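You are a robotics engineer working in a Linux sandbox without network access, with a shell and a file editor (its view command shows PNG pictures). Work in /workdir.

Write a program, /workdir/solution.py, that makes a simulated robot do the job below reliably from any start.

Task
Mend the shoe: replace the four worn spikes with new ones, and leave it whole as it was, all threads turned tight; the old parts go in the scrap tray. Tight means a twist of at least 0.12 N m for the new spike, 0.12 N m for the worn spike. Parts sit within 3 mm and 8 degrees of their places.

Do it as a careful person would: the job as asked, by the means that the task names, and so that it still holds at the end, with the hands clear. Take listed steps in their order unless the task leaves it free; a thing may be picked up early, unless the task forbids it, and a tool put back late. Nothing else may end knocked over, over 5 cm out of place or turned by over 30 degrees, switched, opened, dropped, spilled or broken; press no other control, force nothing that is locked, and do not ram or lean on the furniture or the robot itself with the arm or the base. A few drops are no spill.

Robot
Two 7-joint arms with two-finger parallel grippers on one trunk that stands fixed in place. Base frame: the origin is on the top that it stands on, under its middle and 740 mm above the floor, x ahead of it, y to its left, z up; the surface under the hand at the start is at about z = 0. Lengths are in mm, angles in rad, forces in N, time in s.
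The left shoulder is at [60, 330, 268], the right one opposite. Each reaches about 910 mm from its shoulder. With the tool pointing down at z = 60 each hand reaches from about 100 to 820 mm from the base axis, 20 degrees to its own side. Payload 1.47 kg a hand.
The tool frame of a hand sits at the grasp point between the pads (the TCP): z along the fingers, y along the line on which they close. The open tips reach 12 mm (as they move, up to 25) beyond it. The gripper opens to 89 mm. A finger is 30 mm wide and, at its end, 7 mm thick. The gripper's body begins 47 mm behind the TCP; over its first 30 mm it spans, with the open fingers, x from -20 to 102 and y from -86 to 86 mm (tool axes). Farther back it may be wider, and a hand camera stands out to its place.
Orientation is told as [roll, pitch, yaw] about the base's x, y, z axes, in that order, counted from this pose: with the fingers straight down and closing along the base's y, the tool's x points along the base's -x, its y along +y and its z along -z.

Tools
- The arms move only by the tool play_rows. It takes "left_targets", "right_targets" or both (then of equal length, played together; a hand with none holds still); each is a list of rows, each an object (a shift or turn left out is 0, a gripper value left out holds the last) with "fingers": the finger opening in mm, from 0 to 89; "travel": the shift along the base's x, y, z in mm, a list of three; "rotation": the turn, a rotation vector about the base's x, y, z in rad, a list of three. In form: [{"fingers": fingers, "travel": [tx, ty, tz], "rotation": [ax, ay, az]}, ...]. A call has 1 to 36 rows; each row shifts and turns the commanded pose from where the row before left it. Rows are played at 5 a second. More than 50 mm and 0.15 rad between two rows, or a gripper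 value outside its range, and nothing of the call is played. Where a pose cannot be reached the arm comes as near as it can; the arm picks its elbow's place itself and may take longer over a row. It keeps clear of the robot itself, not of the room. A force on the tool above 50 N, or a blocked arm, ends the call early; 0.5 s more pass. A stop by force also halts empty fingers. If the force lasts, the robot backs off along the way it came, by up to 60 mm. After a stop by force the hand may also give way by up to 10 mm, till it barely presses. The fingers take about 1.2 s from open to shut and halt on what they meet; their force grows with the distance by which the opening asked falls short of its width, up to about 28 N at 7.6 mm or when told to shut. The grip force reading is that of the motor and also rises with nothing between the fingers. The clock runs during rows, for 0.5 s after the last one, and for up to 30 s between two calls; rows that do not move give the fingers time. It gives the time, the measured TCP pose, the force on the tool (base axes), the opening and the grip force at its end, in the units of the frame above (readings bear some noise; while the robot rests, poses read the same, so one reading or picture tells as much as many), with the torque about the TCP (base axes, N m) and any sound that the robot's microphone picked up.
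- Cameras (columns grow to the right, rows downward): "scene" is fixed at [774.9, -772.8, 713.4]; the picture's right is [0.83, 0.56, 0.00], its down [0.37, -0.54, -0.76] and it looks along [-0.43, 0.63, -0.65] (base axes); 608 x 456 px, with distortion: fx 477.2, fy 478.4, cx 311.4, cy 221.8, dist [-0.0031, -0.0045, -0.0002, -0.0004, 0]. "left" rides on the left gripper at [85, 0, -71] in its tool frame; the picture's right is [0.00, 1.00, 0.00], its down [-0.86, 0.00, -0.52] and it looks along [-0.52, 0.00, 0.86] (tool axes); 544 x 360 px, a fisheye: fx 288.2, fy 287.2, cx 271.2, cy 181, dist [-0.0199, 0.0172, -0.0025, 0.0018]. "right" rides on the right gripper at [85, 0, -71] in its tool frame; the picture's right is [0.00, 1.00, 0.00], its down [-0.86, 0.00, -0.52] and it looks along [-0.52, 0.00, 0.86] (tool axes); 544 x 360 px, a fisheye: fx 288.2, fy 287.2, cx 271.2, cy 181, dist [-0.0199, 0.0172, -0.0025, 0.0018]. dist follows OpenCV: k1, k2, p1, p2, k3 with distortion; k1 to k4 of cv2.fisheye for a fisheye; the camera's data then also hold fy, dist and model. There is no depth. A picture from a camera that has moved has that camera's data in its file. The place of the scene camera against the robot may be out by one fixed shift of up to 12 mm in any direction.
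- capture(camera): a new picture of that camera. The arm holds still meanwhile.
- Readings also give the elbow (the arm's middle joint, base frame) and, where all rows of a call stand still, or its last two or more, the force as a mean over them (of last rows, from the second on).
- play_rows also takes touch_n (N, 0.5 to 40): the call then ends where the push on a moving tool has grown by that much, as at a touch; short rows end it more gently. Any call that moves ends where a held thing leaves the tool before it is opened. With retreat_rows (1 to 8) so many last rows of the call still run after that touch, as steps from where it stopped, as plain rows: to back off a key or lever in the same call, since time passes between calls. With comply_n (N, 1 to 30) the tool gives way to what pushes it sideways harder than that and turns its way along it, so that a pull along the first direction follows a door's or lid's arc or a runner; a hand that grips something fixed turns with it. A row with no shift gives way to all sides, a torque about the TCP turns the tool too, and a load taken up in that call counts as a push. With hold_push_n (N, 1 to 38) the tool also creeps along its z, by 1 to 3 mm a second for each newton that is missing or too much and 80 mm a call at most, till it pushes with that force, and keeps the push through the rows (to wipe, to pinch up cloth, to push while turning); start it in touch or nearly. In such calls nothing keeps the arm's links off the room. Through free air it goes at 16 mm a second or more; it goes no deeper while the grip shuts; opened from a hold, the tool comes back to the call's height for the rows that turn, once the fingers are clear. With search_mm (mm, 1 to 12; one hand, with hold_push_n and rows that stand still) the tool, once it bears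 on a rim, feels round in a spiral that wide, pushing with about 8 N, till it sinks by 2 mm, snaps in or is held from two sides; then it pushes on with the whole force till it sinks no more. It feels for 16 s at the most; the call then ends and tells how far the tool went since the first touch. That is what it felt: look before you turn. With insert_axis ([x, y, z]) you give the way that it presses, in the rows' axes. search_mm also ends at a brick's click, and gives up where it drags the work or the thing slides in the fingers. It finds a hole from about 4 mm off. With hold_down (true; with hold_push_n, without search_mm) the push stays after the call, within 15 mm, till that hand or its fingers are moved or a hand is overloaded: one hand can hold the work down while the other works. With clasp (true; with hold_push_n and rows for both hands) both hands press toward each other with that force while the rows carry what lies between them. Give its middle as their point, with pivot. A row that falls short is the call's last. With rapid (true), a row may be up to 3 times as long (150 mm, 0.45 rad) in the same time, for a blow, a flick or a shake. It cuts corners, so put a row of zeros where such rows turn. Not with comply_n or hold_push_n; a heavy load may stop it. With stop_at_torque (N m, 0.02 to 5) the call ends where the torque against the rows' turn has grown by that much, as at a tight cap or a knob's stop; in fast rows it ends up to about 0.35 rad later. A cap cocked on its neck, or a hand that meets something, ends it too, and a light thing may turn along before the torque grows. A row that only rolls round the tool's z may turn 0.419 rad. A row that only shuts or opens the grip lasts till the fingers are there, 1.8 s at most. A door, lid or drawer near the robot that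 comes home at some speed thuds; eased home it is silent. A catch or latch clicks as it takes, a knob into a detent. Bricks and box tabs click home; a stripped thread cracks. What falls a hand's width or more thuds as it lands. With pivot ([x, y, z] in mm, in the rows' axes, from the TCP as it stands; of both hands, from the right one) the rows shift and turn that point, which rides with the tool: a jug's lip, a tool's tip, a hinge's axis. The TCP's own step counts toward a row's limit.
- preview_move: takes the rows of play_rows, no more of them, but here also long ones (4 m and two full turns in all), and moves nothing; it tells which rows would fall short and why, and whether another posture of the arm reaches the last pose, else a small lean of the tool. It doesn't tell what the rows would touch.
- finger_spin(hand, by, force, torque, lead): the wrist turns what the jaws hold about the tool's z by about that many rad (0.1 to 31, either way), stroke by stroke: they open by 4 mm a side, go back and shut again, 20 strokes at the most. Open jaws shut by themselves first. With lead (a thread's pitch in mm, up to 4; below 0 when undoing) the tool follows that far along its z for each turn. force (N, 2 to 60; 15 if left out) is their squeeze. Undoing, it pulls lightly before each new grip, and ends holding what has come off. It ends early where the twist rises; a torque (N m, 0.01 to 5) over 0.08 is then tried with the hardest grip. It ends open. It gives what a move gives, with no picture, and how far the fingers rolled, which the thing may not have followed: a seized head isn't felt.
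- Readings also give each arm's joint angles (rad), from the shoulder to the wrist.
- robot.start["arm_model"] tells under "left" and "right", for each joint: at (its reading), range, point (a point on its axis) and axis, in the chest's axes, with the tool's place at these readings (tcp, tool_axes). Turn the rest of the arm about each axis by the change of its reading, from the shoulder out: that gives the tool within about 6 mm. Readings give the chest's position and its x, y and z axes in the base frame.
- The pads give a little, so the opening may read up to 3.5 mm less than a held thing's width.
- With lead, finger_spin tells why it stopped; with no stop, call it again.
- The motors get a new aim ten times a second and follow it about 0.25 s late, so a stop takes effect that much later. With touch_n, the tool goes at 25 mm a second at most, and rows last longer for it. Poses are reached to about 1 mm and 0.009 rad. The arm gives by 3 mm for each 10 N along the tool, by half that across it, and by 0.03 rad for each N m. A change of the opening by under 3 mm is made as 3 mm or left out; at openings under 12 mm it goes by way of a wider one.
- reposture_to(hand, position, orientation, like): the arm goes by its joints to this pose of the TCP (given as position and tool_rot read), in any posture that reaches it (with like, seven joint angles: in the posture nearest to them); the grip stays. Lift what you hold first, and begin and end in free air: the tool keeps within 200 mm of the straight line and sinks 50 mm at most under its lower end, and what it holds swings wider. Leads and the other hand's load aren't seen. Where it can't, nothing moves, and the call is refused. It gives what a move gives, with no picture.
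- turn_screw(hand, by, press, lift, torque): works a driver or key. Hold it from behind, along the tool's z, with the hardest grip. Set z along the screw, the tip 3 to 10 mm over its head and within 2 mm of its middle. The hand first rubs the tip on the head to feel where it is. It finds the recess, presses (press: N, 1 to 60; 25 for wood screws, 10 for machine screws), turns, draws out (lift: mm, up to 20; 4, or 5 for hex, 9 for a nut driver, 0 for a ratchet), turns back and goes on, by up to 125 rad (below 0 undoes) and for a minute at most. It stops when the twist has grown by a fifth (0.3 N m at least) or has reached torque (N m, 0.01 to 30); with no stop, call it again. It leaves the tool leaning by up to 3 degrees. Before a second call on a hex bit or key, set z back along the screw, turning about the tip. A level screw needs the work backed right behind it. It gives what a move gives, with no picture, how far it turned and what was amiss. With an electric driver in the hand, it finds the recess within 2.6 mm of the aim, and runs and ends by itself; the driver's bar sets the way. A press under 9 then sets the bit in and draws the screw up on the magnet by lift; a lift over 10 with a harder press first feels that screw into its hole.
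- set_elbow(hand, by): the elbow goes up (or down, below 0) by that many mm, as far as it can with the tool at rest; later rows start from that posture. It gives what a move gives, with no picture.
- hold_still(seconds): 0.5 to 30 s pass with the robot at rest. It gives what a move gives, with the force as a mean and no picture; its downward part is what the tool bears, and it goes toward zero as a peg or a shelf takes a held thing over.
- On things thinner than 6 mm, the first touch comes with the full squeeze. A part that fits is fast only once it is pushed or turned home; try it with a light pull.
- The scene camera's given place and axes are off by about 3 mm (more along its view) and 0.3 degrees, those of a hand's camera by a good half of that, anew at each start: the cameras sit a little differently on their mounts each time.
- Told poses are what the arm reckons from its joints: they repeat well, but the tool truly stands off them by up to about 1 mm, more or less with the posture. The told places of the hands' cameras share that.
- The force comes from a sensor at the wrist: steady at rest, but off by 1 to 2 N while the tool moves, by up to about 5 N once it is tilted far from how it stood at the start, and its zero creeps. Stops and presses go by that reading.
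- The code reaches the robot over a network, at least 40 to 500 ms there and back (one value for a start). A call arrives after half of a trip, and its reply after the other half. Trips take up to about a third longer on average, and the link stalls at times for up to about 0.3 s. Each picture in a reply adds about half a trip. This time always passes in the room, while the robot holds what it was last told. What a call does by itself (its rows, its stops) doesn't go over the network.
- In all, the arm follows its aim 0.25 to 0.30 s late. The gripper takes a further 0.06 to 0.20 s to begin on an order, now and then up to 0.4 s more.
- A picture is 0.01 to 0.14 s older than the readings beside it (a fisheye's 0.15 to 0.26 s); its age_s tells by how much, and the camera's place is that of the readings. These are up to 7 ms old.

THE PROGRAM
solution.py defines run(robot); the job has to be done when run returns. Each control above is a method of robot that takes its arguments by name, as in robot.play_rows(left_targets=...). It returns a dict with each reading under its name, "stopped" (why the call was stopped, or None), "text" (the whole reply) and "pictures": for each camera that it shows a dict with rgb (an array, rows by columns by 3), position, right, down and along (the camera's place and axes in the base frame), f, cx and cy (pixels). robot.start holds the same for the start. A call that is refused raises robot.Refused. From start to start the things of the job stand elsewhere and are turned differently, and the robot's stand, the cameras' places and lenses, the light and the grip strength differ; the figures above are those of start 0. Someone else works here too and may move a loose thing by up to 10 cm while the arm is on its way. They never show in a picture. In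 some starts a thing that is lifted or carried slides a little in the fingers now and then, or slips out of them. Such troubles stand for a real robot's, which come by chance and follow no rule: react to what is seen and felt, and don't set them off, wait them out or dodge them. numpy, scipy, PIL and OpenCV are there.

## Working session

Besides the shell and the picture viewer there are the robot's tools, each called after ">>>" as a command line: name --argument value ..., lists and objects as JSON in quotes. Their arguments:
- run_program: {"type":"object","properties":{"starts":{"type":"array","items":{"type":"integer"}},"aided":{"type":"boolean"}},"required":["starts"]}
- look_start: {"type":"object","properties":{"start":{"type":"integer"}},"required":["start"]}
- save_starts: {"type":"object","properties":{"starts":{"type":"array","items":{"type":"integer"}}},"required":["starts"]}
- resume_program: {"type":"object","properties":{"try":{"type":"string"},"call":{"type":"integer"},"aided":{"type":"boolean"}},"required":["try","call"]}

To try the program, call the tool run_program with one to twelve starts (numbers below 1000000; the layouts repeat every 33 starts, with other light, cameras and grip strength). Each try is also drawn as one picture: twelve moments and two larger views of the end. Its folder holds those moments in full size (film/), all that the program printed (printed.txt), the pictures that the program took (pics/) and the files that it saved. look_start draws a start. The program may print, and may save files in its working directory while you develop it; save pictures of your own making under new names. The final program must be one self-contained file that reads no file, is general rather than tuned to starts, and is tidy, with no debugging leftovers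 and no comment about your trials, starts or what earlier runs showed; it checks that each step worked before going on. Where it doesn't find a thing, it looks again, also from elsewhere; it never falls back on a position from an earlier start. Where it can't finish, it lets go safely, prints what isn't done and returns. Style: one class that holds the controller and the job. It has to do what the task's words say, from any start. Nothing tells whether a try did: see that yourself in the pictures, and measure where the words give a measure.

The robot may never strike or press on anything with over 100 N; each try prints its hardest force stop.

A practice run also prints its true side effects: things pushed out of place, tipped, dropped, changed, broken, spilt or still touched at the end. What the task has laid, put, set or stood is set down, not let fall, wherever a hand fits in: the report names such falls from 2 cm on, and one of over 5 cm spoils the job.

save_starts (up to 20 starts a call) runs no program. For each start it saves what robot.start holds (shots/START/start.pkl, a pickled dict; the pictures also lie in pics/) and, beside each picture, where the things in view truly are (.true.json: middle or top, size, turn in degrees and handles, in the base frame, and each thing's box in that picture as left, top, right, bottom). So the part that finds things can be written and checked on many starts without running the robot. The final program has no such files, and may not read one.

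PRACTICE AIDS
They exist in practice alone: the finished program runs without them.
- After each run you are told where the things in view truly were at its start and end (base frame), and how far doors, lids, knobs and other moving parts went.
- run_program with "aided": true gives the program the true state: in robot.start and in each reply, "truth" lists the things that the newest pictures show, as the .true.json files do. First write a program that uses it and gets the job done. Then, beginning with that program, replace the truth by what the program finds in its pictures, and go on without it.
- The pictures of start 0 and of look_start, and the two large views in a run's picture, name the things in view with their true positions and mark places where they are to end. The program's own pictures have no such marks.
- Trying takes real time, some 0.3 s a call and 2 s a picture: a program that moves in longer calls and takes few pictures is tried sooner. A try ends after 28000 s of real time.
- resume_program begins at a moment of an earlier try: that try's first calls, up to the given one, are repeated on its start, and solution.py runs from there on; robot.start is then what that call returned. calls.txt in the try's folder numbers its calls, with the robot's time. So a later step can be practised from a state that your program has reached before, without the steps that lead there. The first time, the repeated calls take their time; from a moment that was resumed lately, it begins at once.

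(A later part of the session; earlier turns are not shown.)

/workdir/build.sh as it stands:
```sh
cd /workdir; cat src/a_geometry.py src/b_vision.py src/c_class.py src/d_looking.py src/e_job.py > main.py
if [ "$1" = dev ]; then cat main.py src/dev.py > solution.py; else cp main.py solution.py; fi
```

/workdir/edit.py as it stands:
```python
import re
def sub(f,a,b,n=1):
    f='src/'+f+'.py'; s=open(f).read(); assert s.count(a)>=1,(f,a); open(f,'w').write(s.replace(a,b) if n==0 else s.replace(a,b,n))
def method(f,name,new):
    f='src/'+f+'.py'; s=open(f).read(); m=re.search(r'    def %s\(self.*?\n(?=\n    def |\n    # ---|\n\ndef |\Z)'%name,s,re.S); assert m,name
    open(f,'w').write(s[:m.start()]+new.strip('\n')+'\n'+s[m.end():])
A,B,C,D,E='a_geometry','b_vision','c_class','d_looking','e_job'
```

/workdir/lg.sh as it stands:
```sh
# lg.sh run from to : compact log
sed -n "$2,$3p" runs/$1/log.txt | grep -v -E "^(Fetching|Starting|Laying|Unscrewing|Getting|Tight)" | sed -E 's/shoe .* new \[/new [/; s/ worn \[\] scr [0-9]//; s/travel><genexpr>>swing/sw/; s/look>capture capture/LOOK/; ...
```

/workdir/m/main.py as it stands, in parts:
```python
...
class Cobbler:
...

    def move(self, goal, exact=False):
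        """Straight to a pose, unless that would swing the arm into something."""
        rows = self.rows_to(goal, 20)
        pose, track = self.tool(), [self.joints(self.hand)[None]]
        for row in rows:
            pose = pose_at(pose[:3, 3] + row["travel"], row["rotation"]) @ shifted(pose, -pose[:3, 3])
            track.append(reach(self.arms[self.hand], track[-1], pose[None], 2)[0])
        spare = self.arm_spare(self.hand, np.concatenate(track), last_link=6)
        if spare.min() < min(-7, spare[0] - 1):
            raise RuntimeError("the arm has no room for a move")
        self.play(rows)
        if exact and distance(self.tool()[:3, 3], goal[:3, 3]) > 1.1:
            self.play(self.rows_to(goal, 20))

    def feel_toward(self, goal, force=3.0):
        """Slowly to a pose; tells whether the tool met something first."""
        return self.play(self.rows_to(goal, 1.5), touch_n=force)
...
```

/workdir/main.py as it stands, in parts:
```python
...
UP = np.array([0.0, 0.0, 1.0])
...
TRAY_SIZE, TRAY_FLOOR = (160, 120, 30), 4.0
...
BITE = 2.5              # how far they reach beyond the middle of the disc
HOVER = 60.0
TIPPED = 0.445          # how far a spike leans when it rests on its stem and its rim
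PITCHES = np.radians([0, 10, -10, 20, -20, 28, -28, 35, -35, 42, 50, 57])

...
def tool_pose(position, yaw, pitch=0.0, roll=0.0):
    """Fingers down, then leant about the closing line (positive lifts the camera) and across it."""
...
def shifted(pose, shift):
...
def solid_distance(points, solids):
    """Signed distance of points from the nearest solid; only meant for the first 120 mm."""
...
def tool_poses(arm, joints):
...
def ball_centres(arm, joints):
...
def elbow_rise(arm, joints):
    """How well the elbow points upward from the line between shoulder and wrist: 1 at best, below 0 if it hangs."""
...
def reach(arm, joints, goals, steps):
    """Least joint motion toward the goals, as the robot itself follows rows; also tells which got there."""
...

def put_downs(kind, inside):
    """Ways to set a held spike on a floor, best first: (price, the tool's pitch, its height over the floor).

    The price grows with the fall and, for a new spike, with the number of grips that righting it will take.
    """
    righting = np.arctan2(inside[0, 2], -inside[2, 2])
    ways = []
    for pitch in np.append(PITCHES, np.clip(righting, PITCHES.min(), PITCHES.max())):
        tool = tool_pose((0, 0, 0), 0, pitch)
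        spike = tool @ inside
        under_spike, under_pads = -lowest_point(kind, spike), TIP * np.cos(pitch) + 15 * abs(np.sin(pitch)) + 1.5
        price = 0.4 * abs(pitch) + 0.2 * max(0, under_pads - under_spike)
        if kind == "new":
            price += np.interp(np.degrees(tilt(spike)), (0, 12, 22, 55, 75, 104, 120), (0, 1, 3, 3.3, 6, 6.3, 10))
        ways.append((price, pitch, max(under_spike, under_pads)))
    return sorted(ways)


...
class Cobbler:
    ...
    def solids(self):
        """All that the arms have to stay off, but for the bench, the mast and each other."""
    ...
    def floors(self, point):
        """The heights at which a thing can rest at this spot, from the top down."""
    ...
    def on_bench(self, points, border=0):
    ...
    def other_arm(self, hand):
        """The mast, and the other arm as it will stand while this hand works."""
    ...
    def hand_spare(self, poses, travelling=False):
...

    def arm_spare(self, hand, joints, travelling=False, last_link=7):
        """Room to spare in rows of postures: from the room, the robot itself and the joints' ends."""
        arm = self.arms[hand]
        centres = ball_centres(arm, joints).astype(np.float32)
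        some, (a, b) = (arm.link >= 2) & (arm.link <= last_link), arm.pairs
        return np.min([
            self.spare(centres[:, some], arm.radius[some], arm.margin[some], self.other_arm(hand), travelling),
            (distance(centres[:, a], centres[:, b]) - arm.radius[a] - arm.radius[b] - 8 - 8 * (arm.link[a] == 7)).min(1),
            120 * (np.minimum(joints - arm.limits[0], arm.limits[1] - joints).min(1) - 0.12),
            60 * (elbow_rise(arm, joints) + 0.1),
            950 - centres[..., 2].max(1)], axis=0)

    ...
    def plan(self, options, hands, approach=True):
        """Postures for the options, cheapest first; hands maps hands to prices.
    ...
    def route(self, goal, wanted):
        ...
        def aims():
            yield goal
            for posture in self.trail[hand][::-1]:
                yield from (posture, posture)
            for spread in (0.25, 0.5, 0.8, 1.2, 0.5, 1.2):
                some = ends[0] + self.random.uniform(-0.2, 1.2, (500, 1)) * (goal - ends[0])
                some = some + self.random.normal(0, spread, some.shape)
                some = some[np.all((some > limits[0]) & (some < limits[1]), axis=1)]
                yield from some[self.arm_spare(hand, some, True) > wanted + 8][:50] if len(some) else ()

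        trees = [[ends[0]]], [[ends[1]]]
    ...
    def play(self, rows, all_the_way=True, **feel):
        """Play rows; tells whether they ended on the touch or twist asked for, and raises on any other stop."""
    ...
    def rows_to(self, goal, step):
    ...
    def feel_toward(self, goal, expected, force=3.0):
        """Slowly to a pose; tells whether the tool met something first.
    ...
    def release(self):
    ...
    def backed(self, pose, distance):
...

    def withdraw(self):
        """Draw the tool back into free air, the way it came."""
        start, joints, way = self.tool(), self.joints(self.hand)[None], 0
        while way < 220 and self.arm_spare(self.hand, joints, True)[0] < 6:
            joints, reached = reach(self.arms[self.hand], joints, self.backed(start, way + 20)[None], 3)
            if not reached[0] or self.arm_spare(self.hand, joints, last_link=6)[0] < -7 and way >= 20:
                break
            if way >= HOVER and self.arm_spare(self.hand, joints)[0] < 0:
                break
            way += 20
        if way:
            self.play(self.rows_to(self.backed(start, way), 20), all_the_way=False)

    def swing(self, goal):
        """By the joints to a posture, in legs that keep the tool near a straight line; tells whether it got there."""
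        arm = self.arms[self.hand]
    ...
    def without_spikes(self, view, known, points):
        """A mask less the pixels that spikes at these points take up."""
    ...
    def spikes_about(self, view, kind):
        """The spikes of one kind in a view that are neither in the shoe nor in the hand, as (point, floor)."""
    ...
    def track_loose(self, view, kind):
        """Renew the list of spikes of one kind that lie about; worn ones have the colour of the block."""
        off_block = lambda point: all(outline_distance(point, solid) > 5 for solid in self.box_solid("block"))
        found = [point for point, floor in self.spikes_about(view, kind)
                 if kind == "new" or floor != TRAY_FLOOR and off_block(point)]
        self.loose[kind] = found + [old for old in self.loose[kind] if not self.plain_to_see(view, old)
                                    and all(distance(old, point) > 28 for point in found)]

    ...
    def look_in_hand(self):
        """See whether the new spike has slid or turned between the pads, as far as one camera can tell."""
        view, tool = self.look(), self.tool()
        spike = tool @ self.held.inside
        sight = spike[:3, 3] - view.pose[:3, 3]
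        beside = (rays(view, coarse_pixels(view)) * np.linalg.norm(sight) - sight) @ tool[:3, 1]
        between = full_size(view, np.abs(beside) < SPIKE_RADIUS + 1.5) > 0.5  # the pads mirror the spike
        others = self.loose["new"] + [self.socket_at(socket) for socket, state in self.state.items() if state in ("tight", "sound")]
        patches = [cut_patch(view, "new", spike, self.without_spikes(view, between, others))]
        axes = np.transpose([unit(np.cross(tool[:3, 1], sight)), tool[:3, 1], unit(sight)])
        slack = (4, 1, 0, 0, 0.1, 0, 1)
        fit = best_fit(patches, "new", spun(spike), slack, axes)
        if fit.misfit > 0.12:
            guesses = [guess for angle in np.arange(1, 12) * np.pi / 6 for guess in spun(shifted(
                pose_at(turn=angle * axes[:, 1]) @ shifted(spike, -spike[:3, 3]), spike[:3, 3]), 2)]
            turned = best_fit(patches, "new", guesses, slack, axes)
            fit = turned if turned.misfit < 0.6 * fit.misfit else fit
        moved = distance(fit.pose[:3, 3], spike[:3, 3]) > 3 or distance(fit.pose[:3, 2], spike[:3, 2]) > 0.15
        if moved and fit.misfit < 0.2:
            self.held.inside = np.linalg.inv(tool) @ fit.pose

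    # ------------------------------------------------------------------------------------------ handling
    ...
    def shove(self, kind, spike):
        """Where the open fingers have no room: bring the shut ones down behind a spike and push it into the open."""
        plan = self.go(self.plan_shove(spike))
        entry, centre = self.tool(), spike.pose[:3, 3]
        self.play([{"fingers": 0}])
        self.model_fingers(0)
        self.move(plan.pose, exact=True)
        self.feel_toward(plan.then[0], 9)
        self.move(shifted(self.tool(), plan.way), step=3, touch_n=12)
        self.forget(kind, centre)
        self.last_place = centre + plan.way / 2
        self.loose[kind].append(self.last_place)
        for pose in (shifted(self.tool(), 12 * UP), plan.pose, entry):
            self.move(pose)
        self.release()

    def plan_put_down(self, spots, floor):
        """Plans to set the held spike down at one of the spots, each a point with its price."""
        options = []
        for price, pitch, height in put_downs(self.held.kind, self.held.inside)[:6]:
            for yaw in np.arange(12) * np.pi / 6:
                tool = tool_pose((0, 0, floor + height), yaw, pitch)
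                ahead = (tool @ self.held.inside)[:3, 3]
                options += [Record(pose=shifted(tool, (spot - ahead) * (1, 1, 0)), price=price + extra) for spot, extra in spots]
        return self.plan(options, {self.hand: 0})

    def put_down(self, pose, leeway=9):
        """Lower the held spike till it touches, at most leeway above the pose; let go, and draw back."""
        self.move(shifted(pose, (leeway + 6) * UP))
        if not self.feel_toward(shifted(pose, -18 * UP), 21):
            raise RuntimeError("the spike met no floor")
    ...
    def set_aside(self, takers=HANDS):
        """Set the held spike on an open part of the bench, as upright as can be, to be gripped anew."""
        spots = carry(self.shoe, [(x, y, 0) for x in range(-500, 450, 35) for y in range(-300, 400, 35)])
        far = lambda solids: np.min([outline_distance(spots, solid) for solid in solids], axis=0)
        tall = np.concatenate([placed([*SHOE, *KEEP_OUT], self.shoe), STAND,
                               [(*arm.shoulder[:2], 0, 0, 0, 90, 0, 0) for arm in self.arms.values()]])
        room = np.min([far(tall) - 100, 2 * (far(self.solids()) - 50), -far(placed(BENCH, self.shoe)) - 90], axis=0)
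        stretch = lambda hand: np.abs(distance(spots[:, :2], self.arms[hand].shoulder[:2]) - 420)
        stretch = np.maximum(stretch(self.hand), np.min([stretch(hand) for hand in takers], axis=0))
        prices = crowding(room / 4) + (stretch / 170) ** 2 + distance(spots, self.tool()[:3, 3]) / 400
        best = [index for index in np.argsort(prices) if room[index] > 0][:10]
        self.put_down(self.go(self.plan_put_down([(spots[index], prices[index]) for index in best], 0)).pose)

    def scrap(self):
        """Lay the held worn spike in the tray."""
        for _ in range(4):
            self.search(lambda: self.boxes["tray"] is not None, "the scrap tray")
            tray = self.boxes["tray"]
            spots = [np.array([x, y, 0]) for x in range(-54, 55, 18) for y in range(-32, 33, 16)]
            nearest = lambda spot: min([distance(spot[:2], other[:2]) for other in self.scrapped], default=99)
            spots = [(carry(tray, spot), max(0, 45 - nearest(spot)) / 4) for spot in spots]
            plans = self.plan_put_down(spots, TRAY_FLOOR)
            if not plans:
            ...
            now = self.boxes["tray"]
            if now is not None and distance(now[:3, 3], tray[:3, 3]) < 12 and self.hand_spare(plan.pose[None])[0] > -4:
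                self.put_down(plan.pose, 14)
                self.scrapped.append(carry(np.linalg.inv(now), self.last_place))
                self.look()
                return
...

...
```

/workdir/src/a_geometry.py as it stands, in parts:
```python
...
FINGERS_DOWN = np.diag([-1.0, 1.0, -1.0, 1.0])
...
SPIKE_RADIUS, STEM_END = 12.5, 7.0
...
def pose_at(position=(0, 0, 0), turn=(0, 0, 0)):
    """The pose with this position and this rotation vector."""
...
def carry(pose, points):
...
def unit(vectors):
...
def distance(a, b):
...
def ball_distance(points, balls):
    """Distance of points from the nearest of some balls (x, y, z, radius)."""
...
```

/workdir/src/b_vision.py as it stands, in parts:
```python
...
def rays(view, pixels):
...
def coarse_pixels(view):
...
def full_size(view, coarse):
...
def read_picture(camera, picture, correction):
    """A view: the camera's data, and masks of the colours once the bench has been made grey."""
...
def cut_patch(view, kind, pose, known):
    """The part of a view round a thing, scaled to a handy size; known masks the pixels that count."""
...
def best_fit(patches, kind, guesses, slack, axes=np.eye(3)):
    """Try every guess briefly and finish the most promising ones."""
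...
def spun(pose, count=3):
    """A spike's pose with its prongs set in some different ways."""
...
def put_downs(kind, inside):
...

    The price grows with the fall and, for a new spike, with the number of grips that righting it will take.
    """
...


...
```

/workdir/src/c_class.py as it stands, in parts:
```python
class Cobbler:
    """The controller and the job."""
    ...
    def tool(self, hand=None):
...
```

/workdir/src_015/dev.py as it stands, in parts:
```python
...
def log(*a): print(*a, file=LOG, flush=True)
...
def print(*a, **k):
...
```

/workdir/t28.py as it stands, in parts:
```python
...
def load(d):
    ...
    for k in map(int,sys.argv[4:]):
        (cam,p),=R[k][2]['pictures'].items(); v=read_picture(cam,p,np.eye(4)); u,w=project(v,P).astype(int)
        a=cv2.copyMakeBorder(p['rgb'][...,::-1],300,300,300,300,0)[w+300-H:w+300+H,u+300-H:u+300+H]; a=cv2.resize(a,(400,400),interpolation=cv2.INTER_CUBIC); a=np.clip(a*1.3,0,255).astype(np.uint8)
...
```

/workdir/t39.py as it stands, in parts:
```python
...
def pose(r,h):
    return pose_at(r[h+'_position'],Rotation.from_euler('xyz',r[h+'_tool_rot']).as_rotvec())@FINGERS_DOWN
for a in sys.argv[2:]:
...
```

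```bash
cd /workdir && cat > t40.py <<'E'
# in-hand fits: free tilt against held tilt
from t28 import *
import glob,re
np.set_printoptions(precision=2,suppress=True,linewidth=200)
def pose(r,h): return pose_at(r[h+'_position'],Rotation.from_euler('xyz',r[h+'_tool_rot']).as_rotvec())@FINGERS_DOWN
for d in sys.argv[1:]:
    R=load(d); L=open(d+'/log.txt').read().split('\n')
    for i,l in enumerate(L):
        m=re.match(r'(\d+) .*look_in_hand>look>capture capture (\w+)',l)
        if not m: continue
        k,h=int(m[1]),m[2]; tool=pose(R[k-1][2],h)
        if tool[2,2]>-0.999: continue
        view=read_picture(h,R[k][2]['pictures'][h],np.eye(4)); T=R[k][2]['truth']; T=T['things'] if isinstance(T,dict) else T
        P=carry(tool,(0,0,22.5)); T=[t for t in T if t['name']=='new spike']; t=min(T,key=lambda t:distance(t['centre'],P))
        if t['tilt']>30: continue
        others=[np.array(u['centre'],float) for u in T if u is not t]
        spike=pose_at(carry(tool,(carry(np.linalg.inv(tool),t['centre'])[0],0,22.5))); sight=spike[:3,3]-view.pose[:3,3]
        beside=(rays(view,coarse_pixels(view))*np.linalg.norm(sight)-sight)@tool[:3,1]
        between=full_size(view,np.abs(beside)<SPIKE_RADIUS+1.5)>.5
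        patches=[cut_patch(view,'new',spike,Cobbler.without_spikes(None,view,between,others))]
        axes=np.transpose([unit(np.cross(tool[:3,1],sight)),tool[:3,1],unit(sight)])
        a=best_fit(patches,'new',spun(spike),(4,1,0,0,0,0,1),axes); b=best_fit(patches,'new',spun(spike),(4,1,0,0,.1,0,1),axes)
        print(d[5:],k,'z %.0f true tilt %2d  held %.3f free %.3f ratio %.2f est %5.2f shift %.1f'%(tool[2,3],t['tilt'],a.misfit,b.misfit,b.misfit/a.misfit,(np.linalg.inv(tool)@b.pose)[0,2],distance(a.pose[:3,3],spike[:3,3])))
E
python t40.py runs/014_start{0,1,20} runs/015_start{7,25,13,26} runs/017_* > o1.txt; sort -k7,7n o1.txt | awk '{print $1,$2,$4,$7,$9,$11,$13,$15,$17}' | column -t
```

```text
bash: column: command not found
```

```bash
cd /workdir && sort -k7,7n o1.txt | awk '{print $1,$2,"z"$4,"true",$7,"held",$9,"free",$11,"r",$13,"est",$15,"sh",$17}'
```

```text
014_start0 241 z88 true 0 held 0.074 free 0.076 r 1.02 est -0.01 sh 2.6
014_start0 245 z182 true 0 held 0.105 free 0.094 r 0.89 est 0.12 sh 2.3
014_start0 316 z71 true 0 held 0.073 free 0.071 r 0.98 est -0.01 sh 2.2
014_start0 319 z183 true 0 held 0.080 free 0.080 r 1.00 est 0.04 sh 2.7
014_start0 75 z182 true 0 held 0.063 free 0.064 r 1.02 est -0.03 sh 2.7
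014_start1 186 z70 true 0 held 0.059 free 0.059 r 0.99 est -0.07 sh 1.6
014_start1 190 z183 true 0 held 0.157 free 0.154 r 0.98 est 0.05 sh 1.0
014_start1 278 z71 true 0 held 0.207 free 0.204 r 0.99 est 0.04 sh 2.5
014_start20 171 z71 true 0 held 0.106 free 0.103 r 0.97 est 0.04 sh 1.9
014_start20 250 z70 true 0 held 0.079 free 0.080 r 1.01 est -0.03 sh 2.1
014_start20 254 z183 true 0 held 0.108 free 0.092 r 0.85 est 0.16 sh 1.8
014_start20 414 z70 true 0 held 0.112 free 0.112 r 1.00 est -0.03 sh 1.9
014_start20 422 z183 true 0 held 0.165 free 0.165 r 1.00 est -0.02 sh 1.9
014_start20 84 z70 true 0 held 0.135 free 0.131 r 0.97 est 0.06 sh 2.1
014_start20 87 z183 true 0 held 0.143 free 0.139 r 0.97 est 0.07 sh 1.8
015_start13 227 z70 true 0 held 0.131 free 0.129 r 0.98 est 0.05 sh 1.2
015_start13 77 z90 true 0 held 0.135 free 0.138 r 1.03 est 0.02 sh 2.0
015_start13 81 z182 true 0 held 0.142 free 0.139 r 0.98 est 0.00 sh 2.1
015_start25 158 z90 true 0 held 0.114 free 0.110 r 0.97 est 0.04 sh 1.1
015_start25 161 z183 true 0 held 0.109 free 0.106 r 0.97 est 0.07 sh 0.5
015_start25 294 z89 true 0 held 0.242 free 0.242 r 1.00 est -0.13 sh 1.1
015_start25 297 z182 true 0 held 0.119 free 0.115 r 0.97 est -0.21 sh 0.4
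015_start26 231 z90 true 0 held 0.036 free 0.036 r 1.00 est 0.03 sh 1.9
015_start26 234 z184 true 0 held 0.068 free 0.072 r 1.05 est -0.02 sh 1.5
015_start26 81 z70 true 0 held 0.146 free 0.148 r 1.01 est 0.01 sh 3.5
015_start26 85 z183 true 0 held 0.077 free 0.077 r 1.01 est 0.01 sh 3.7
015_start7 154 z91 true 0 held 0.237 free 0.238 r 1.01 est -0.18 sh 3.5
015_start7 158 z183 true 0 held 0.135 free 0.138 r 1.02 est -0.05 sh 3.2
015_start7 274 z71 true 0 held 0.086 free 0.084 r 0.98 est 0.03 sh 0.6
015_start7 277 z183 true 0 held 0.094 free 0.091 r 0.97 est 0.04 sh 0.8
017_start13 154 z182 true 0 held 0.123 free 0.123 r 1.00 est 0.00 sh 0.8
017_start13 232 z110 true 0 held 0.117 free 0.115 r 0.99 est -0.06 sh 1.9
017_start13 236 z183 true 0 held 0.068 free 0.068 r 1.00 est -0.00 sh 1.5
017_start13 72 z90 true 0 held 0.075 free 0.075 r 1.00 est -0.04 sh 1.8
017_start22 155 z90 true 0 held 0.051 free 0.048 r 0.95 est -0.03 sh 2.3
017_start22 160 z183 true 0 held 0.098 free 0.095 r 0.97 est 0.09 sh 2.5
017_start22 236 z130 true 0 held 0.162 free 0.157 r 0.97 est 0.05 sh 1.5
017_start22 240 z184 true 0 held 0.105 free 0.106 r 1.00 est -0.01 sh 3.5
017_start22 346 z70 true 0 held 0.143 free 0.142 r 0.99 est 0.03 sh 2.5
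017_start22 349 z184 true 0 held 0.122 free 0.123 r 1.00 est 0.00 sh 3.0
017_start26 107 z70 true 0 held 0.103 free 0.103 r 1.01 est -0.01 sh 3.3
017_start26 110 z183 true 0 held 0.093 free 0.092 r 0.99 est -0.02 sh 4.2
017_start26 193 z70 true 0 held 0.140 free 0.143 r 1.03 est -0.01 sh 3.9
017_start26 197 z184 true 0 held 0.084 free 0.086 r 1.03 est -0.08 sh 3.7
017_start26 284 z89 true 0 held 0.049 free 0.050 r 1.01 est -0.05 sh 3.1
017_start26 300 z90 true 0 held 0.109 free 0.107 r 0.97 est 0.05 sh 4.0
017_start26 442 z90 true 0 held 0.088 free 0.089 r 1.01 est 0.03 sh 3.2
017_start26 461 z90 true 0 held 0.082 free 0.078 r 0.95 est -0.05 sh 3.1
017_start26 464 z183 true 0 held 0.134 free 0.138 r 1.03 est -0.12 sh 3.4
017_start26 83 z90 true 0 held 0.099 free 0.098 r 0.99 est -0.01 sh 3.1
017_start26 86 z181 true 0 held 0.135 free 0.131 r 0.97 est 0.13 sh 3.0
014_start0 164 z90 true 1 held 0.066 free 0.067 r 1.02 est 0.00 sh 2.2
014_start0 168 z183 true 1 held 0.099 free 0.097 r 0.98 est 0.09 sh 2.6
014_start0 72 z90 true 1 held 0.078 free 0.078 r 1.00 est -0.04 sh 2.5
014_start1 282 z183 true 1 held 0.151 free 0.148 r 0.98 est 0.03 sh 2.2
014_start20 174 z183 true 1 held 0.249 free 0.226 r 0.91 est 0.19 sh 2.3
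015_start13 231 z184 true 1 held 0.086 free 0.087 r 1.02 est -0.02 sh 2.2
015_start25 82 z89 true 1 held 0.187 free 0.186 r 0.99 est 0.05 sh 1.8
015_start25 85 z181 true 1 held 0.188 free 0.180 r 0.96 est 0.07 sh 1.7
017_start13 150 z90 true 1 held 0.195 free 0.187 r 0.96 est 0.03 sh 2.0
017_start13 320 z70 true 1 held 0.134 free 0.133 r 0.99 est -0.02 sh 1.6
017_start13 324 z184 true 1 held 0.118 free 0.118 r 1.00 est -0.03 sh 2.2
017_start13 76 z183 true 1 held 0.096 free 0.097 r 1.01 est 0.01 sh 1.3
017_start22 61 z70 true 1 held 0.042 free 0.041 r 0.99 est -0.01 sh 1.8
017_start22 66 z183 true 1 held 0.076 free 0.076 r 1.00 est 0.00 sh 2.1
017_start26 303 z182 true 1 held 0.147 free 0.139 r 0.95 est 0.07 sh 3.4
015_start13 157 z183 true 9 held 0.113 free 0.114 r 1.01 est -0.06 sh 1.7
014_start1 371 z182 true 10 held 0.133 free 0.119 r 0.89 est -0.18 sh 2.0
014_start1 76 z183 true 10 held 0.301 free 0.281 r 0.93 est -0.14 sh 1.7
015_start25 379 z182 true 10 held 0.143 free 0.125 r 0.87 est 0.25 sh 0.9
015_start26 335 z184 true 10 held 0.132 free 0.116 r 0.88 est -0.16 sh 1.5
015_start7 64 z182 true 10 held 0.197 free 0.180 r 0.91 est -0.17 sh 2.4
015_start7 381 z182 true 16 held 0.085 free 0.066 r 0.77 est 0.20 sh 2.6
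014_start20 380 z71 true 25 held 0.225 free 0.190 r 0.85 est -0.34 sh 1.4
015_start26 215 z90 true 26 held 0.115 free 0.076 r 0.66 est 0.33 sh 0.9
017_start22 328 z89 true 26 held 0.272 free 0.197 r 0.72 est -0.51 sh 2.2
```

```bash
cd /workdir && cp -r src src_017 && cat > ed7.py <<'E'
from edit import *
sub(A,'HOVER = 60.0\n','HOVER = 60.0\nWARY = 10.0             # N; a push that ends any move in a narrow place\n')
method(C,'arm_spare','''
    def arm_spare(self, hand, joints, travelling=False):
        """Room to spare in rows of postures: from the room, the robot itself and the joints' ends."""
        arm = self.arms[hand]
        centres = ball_centres(arm, joints).astype(np.float32)
        some, (a, b) = arm.link >= 2, arm.pairs
        return np.min([
            self.spare(centres[:, some], arm.radius[some], arm.margin[some], self.other_arm(hand), travelling),
            (distance(centres[:, a], centres[:, b]) - arm.radius[a] - arm.radius[b] - 16).min(1),
            120 * (np.minimum(joints - arm.limits[0], arm.limits[1] - joints).min(1) - 0.12),
            60 * (elbow_rise(arm, joints) + 0.1),
            950 - centres[..., 2].max(1)], axis=0)

    def link_room(self, joints):
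        """How far the working arm's links, whose touch the wrist can't feel, are from the room."""
        arm = self.arms[self.hand]
        some = (arm.link >= 2) & (arm.link <= 6)
        centres = ball_centres(arm, joints)[:, some]
        return (np.minimum(solid_distance(centres, self.solids()), centres[..., 2]) - arm.radius[some]).min(1)
''')
method(C,'move','''
    def move(self, goal, exact=False):
        """Warily straight to a pose, unless that would swing the arm into something."""
        rows = self.rows_to(goal, 10)
        pose, track = self.tool(), [self.joints(self.hand)[None]]
        for row in rows:
            pose = pose_at(pose[:3, 3] + row["travel"], row["rotation"]) @ shifted(pose, -pose[:3, 3])
            track.append(reach(self.arms[self.hand], track[-1], pose[None], 2)[0])
        room = self.link_room(np.concatenate(track))
        if room.min() < min(7, room[0] - 1):
            raise RuntimeError("the arm has no room for a move")
        if self.play(rows, touch_n=WARY):
            raise RuntimeError("the hand met something on its way")
        if exact and distance(self.tool()[:3, 3], goal[:3, 3]) > 1.1:
            self.play(self.rows_to(goal, 10))
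''')
method(C,'withdraw','''
    def withdraw(self):
        """Draw the tool back into free air, the way it came."""
        start, joints, way = self.tool(), self.joints(self.hand)[None], 0
        while way < 220 and self.arm_spare(self.hand, joints, True)[0] < 6:
            joints, reached = reach(self.arms[self.hand], joints, self.backed(start, way + 20)[None], 3)
            if not reached[0] or way >= 20 and self.link_room(joints)[0] < 7:
                break
            if way >= HOVER and self.hand_spare(self.backed(start, way + 20)[None])[0] < 0:
                break
            way += 20
        for _ in range(2 if way else 0):  # the first stop may only be the end of a push
            if not self.play(self.rows_to(self.backed(start, way), 10), all_the_way=False, touch_n=WARY):
                return
''')
sub(C,'''                yield from some[self.arm_spare(hand, some, True) > wanted + 8][:50] if len(some) else ()
''','''                if self.held and spread < 1:  # a spike is carried low over the bench where that can be done
                    places = tool_poses(self.arms[hand], some)[:, :3, 3]
                    some = some[(places[:, 2] < 300) & self.on_bench(places, 60)]
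                yield from some[self.arm_spare(hand, some, True) > wanted + 8][:50] if len(some) else ()
''')
sub(E,'self.move(shifted(self.tool(), plan.way), step=3, touch_n=12)','self.play(self.rows_to(shifted(self.tool(), plan.way), 3), touch_n=12)')
method(E,'plan_put_down','''
    def plan_put_down(self, spots, floor):
        """Plans to set the held spike down, from 20 mm above, at one of the spots, each a point with its price."""
        options = []
        for price, pitch, height in put_downs(self.held.kind, self.held.inside)[:6]:
            for yaw in np.arange(12) * np.pi / 6:
                tool = tool_pose((0, 0, floor + height), yaw, pitch)
                ahead = (tool @ self.held.inside)[:3, 3]
                for spot, extra in spots:
                    down = shifted(tool, (spot - ahead) * (1, 1, 0))
                    options.append(Record(pose=shifted(down, 20 * UP), then=[down], price=price + extra))
        spare = self.hand_spare(np.array([option.then[0] for option in options]))
        return self.plan([option for option, room in zip(options, spare) if room >= 0], {self.hand: 0})
''')
method(E,'put_down','''
    def put_down(self, plan, leeway=9):
        """Lower the held spike till it touches, at most leeway above the floor; let go, and draw back."""
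        self.move(plan.pose)
        if not self.feel_toward(shifted(plan.then[0], -18 * UP), 21):
            raise RuntimeError("the spike met no floor")
        if self.tool()[2, 3] > plan.then[0][2, 3] + leeway:
            raise RuntimeError("something is in the way of the spike")
        self.last_place = (self.tool() @ self.held.inside)[:3, 3]
        if self.held.kind == "new":
            self.loose["new"].append(self.last_place)
        elif self.floors(self.last_place)[0] == TRAY_FLOOR:
            self.scrapped.append(carry(np.linalg.inv(self.boxes["tray"]), self.last_place))
        self.release()
        self.move(plan.pose)
        self.withdraw()
''')
sub(E,'for index in best], 0)).pose)','for index in best], 0)))')
sub(E,'''self.hand_spare(plan.pose[None])[0] > -4:
                self.put_down(plan.pose, 14)
                self.scrapped.append(carry(np.linalg.inv(now), self.last_place))
''','''self.hand_spare(plan.then[0][None])[0] > -4:
                self.put_down(plan, 14)
''')
sub(D,'''        moved = distance(fit.pose[:3, 3], spike[:3, 3]) > 3 or distance(fit.pose[:3, 2], spike[:3, 2]) > 0.15
        if moved and fit.misfit < 0.2:
            self.held.inside = np.linalg.inv(tool) @ fit.pose
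''','''        if fit.misfit < 0.25 and distance(fit.pose[:3, 2], spike[:3, 2]) > 0.24:
            self.held.inside = np.linalg.inv(tool) @ fit.pose
        elif fit.misfit < 0.25 and distance(fit.pose[:3, 3], spike[:3, 3]) > 3:
            self.held.inside = np.linalg.inv(tool) @ shifted(spike, fit.pose[:3, 3] - spike[:3, 3])
''')
sub(D,'''        found = [point for point, floor in self.spikes_about(view, kind)
                 if kind == "new" or floor != TRAY_FLOOR and off_block(point)]
''','''        scrap = [] if self.boxes["tray"] is None else [carry(self.boxes["tray"], spot) for spot in self.scrapped]
        found = [point for point, floor in self.spikes_about(view, kind)
                 if all(distance(point, other) > 15 for other in scrap)
                 and (kind == "new" or floor != TRAY_FLOOR and off_block(point))]
''')
E
python ed7.py && sh build.sh dev && grep -n "floors(self.last_place)" -n main.py && cat mockall.sh && (sh mockall.sh mock1.txt 26 13 22 25 7 0 1 2 3 4 5 6 8 9 10 11 12 & sh mockall.sh mock2.txt 14 15 16 17 18 19 20 21 23 24 27 28 29 30 31 32 &) ; sleep 420; cat mock1.txt mock2.txt
```

```text
1348:        elif self.floors(self.last_place)[0] == TRAY_FLOOR:
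cd /workdir; pkill -f mock.py; export OMP_NUM_THREADS=1; cp main.py mock.py cam.py truth.py m/; cd m; out=$1; shift; nohup python mock.py "$@" > ../$out 2>&1 &
26 OK  sim 840s calls 428 pics 48 minclear 3.0 falls [] cpu 101s
       That failed: there is no free way for the arm.
         [close] 3.7 left ['play', 'move', 'shove', 'fetch', 'attempt'] L 7 r 11.0 [  49. -268.  111.] [-0.36 -1.19  1.96  1.8   0.11  0.98  1.75]
         [close] 3.0 left ['play', 'move', 'shove', 'fetch', 'attempt'] L 7 r 11.0 [  58. -268.  105.] [-0.37 -1.2   1.97  1.81  0.11  0.95  1.75]
13 OK  sim 720s calls 358 pics 40 minclear 8.6 falls [] cpu 50s
22 OK  sim 785s calls 395 pics 44 minclear 7.5 falls [] cpu 64s
25 OK  sim 782s calls 385 pics 44 minclear 14.1 falls [] cpu 56s
7 OK  sim 765s calls 388 pics 43 minclear 1.7 falls [] cpu 45s
         [close] 1.7 left ['play', 'withdraw', 'pick_up', 'fetch', 'attempt'] L 6 r 46.0 [  74. -180.  507.] [ 0.7   0.19  0.91  1.83 -0.16  1.2  -2.  ]
0 OK  sim 686s calls 355 pics 39 minclear 14.1 falls [] cpu 33s
1 OK  sim 663s calls 340 pics 34 minclear 10.0 falls [] cpu 40s
14 OK  sim 629s calls 328 pics 34 minclear 7.7 falls [] cpu 34s
15 OK  sim 773s calls 392 pics 46 minclear 7.9 falls [] cpu 51s
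16 OK  sim 635s calls 330 pics 35 minclear 14.0 falls [] cpu 34s
17 OK  sim 627s calls 328 pics 33 minclear 14.2 falls [] cpu 33s
18 OK  sim 662s calls 342 pics 36 minclear 17.8 falls [] cpu 44s
19 OK  sim 678s calls 347 pics 37 minclear 7.0 falls [] cpu 47s
20 OK  sim 808s calls 405 pics 52 minclear 14.1 falls [] cpu 51s
21 OK  sim 657s calls 338 pics 35 minclear 12.1 falls [] cpu 38s
23 OK  sim 663s calls 343 pics 35 minclear 7.7 falls [] cpu 35s
24 OK  sim 738s calls 375 pics 42 minclear 14.2 falls [] cpu 41sTerminated                 pkill -f mock.py
```

```bash
cd /workdir && cat > ed8.py <<'E'
from edit import *
sub(E,'elif self.floors(self.last_place)[0] == TRAY_FLOOR:','elif TRAY_FLOOR in self.floors(self.last_place):')
method(C,'link_room','''
    def link_room(self, joints):
        """How far the working arm's links, whose touch the wrist can't feel, are from all else."""
        arm = self.arms[self.hand]
        some = (arm.link >= 2) & (arm.link <= 6)
        centres = ball_centres(arm, joints)[:, some]
        room = np.min([solid_distance(centres, self.solids()), centres[..., 2],
                       ball_distance(centres, self.other_arm(self.hand)) - 3], axis=0)
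        return (room - arm.radius[some]).min(1)
''')
E
python ed8.py && sh build.sh dev; sleep 330; cat mock1.txt mock2.txt | cut -c1-200 | grep -v -E "^(26|13|22|25|7|0|1|14|15|16|17|18|19|20|21|23|24) "
```

```text
       That failed: there is no free way for the arm.
         [close] 3.7 left ['play', 'move', 'shove', 'fetch', 'attempt'] L 7 r 11.0 [  49. -268.  111.] [-0.36 -1.19  1.96  1.8   0.11  0.98  1.75]
         [close] 3.0 left ['play', 'move', 'shove', 'fetch', 'attempt'] L 7 r 11.0 [  58. -268.  105.] [-0.37 -1.2   1.97  1.81  0.11  0.95  1.75]
         [close] 1.7 left ['play', 'withdraw', 'pick_up', 'fetch', 'attempt'] L 6 r 46.0 [  74. -180.  507.] [ 0.7   0.19  0.91  1.83 -0.16  1.2  -2.  ]
2 OK  sim 687s calls 357 pics 39 minclear 14.1 falls [] cpu 31s
3 OK  sim 621s calls 327 pics 33 minclear 7.2 falls [] cpu 28s
4 OK  sim 657s calls 344 pics 36 minclear 7.1 falls [] cpu 30s
5 OK  sim 709s calls 364 pics 36 minclear 12.6 falls [] cpu 47s
6 OK  sim 713s calls 366 pics 40 minclear 6.3 falls [] cpu 52s
8 OK  sim 690s calls 354 pics 38 minclear 6.5 falls [] cpu 44s
9 OK  sim 623s calls 327 pics 33 minclear 12.2 falls [] cpu 33s
10 OK  sim 685s calls 349 pics 36 minclear 8.9 falls [] cpu 43s
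11 OK  sim 714s calls 366 pics 39 minclear 6.5 falls [] cpu 39s
12 OK  sim 629s calls 327 pics 34 minclear 10.9 falls [] cpu 33s
27 OK  sim 705s calls 367 pics 44 minclear 13.9 falls [] cpu 46s
       That failed: the tray doesn't stay where it was seen.
28 OK  sim 675s calls 348 pics 36 minclear 14.1 falls [] cpu 34s
29 OK  sim 649s calls 338 pics 36 minclear 14.0 falls [] cpu 32s
30 OK  sim 709s calls 361 pics 39 minclear 12.4 falls [] cpu 61s
31 OK  sim 698s calls 362 pics 36 minclear 12.9 falls [] cpu 56s
32 OK  sim 635s calls 329 pics 35 minclear 12.6 falls [] cpu 33s
```

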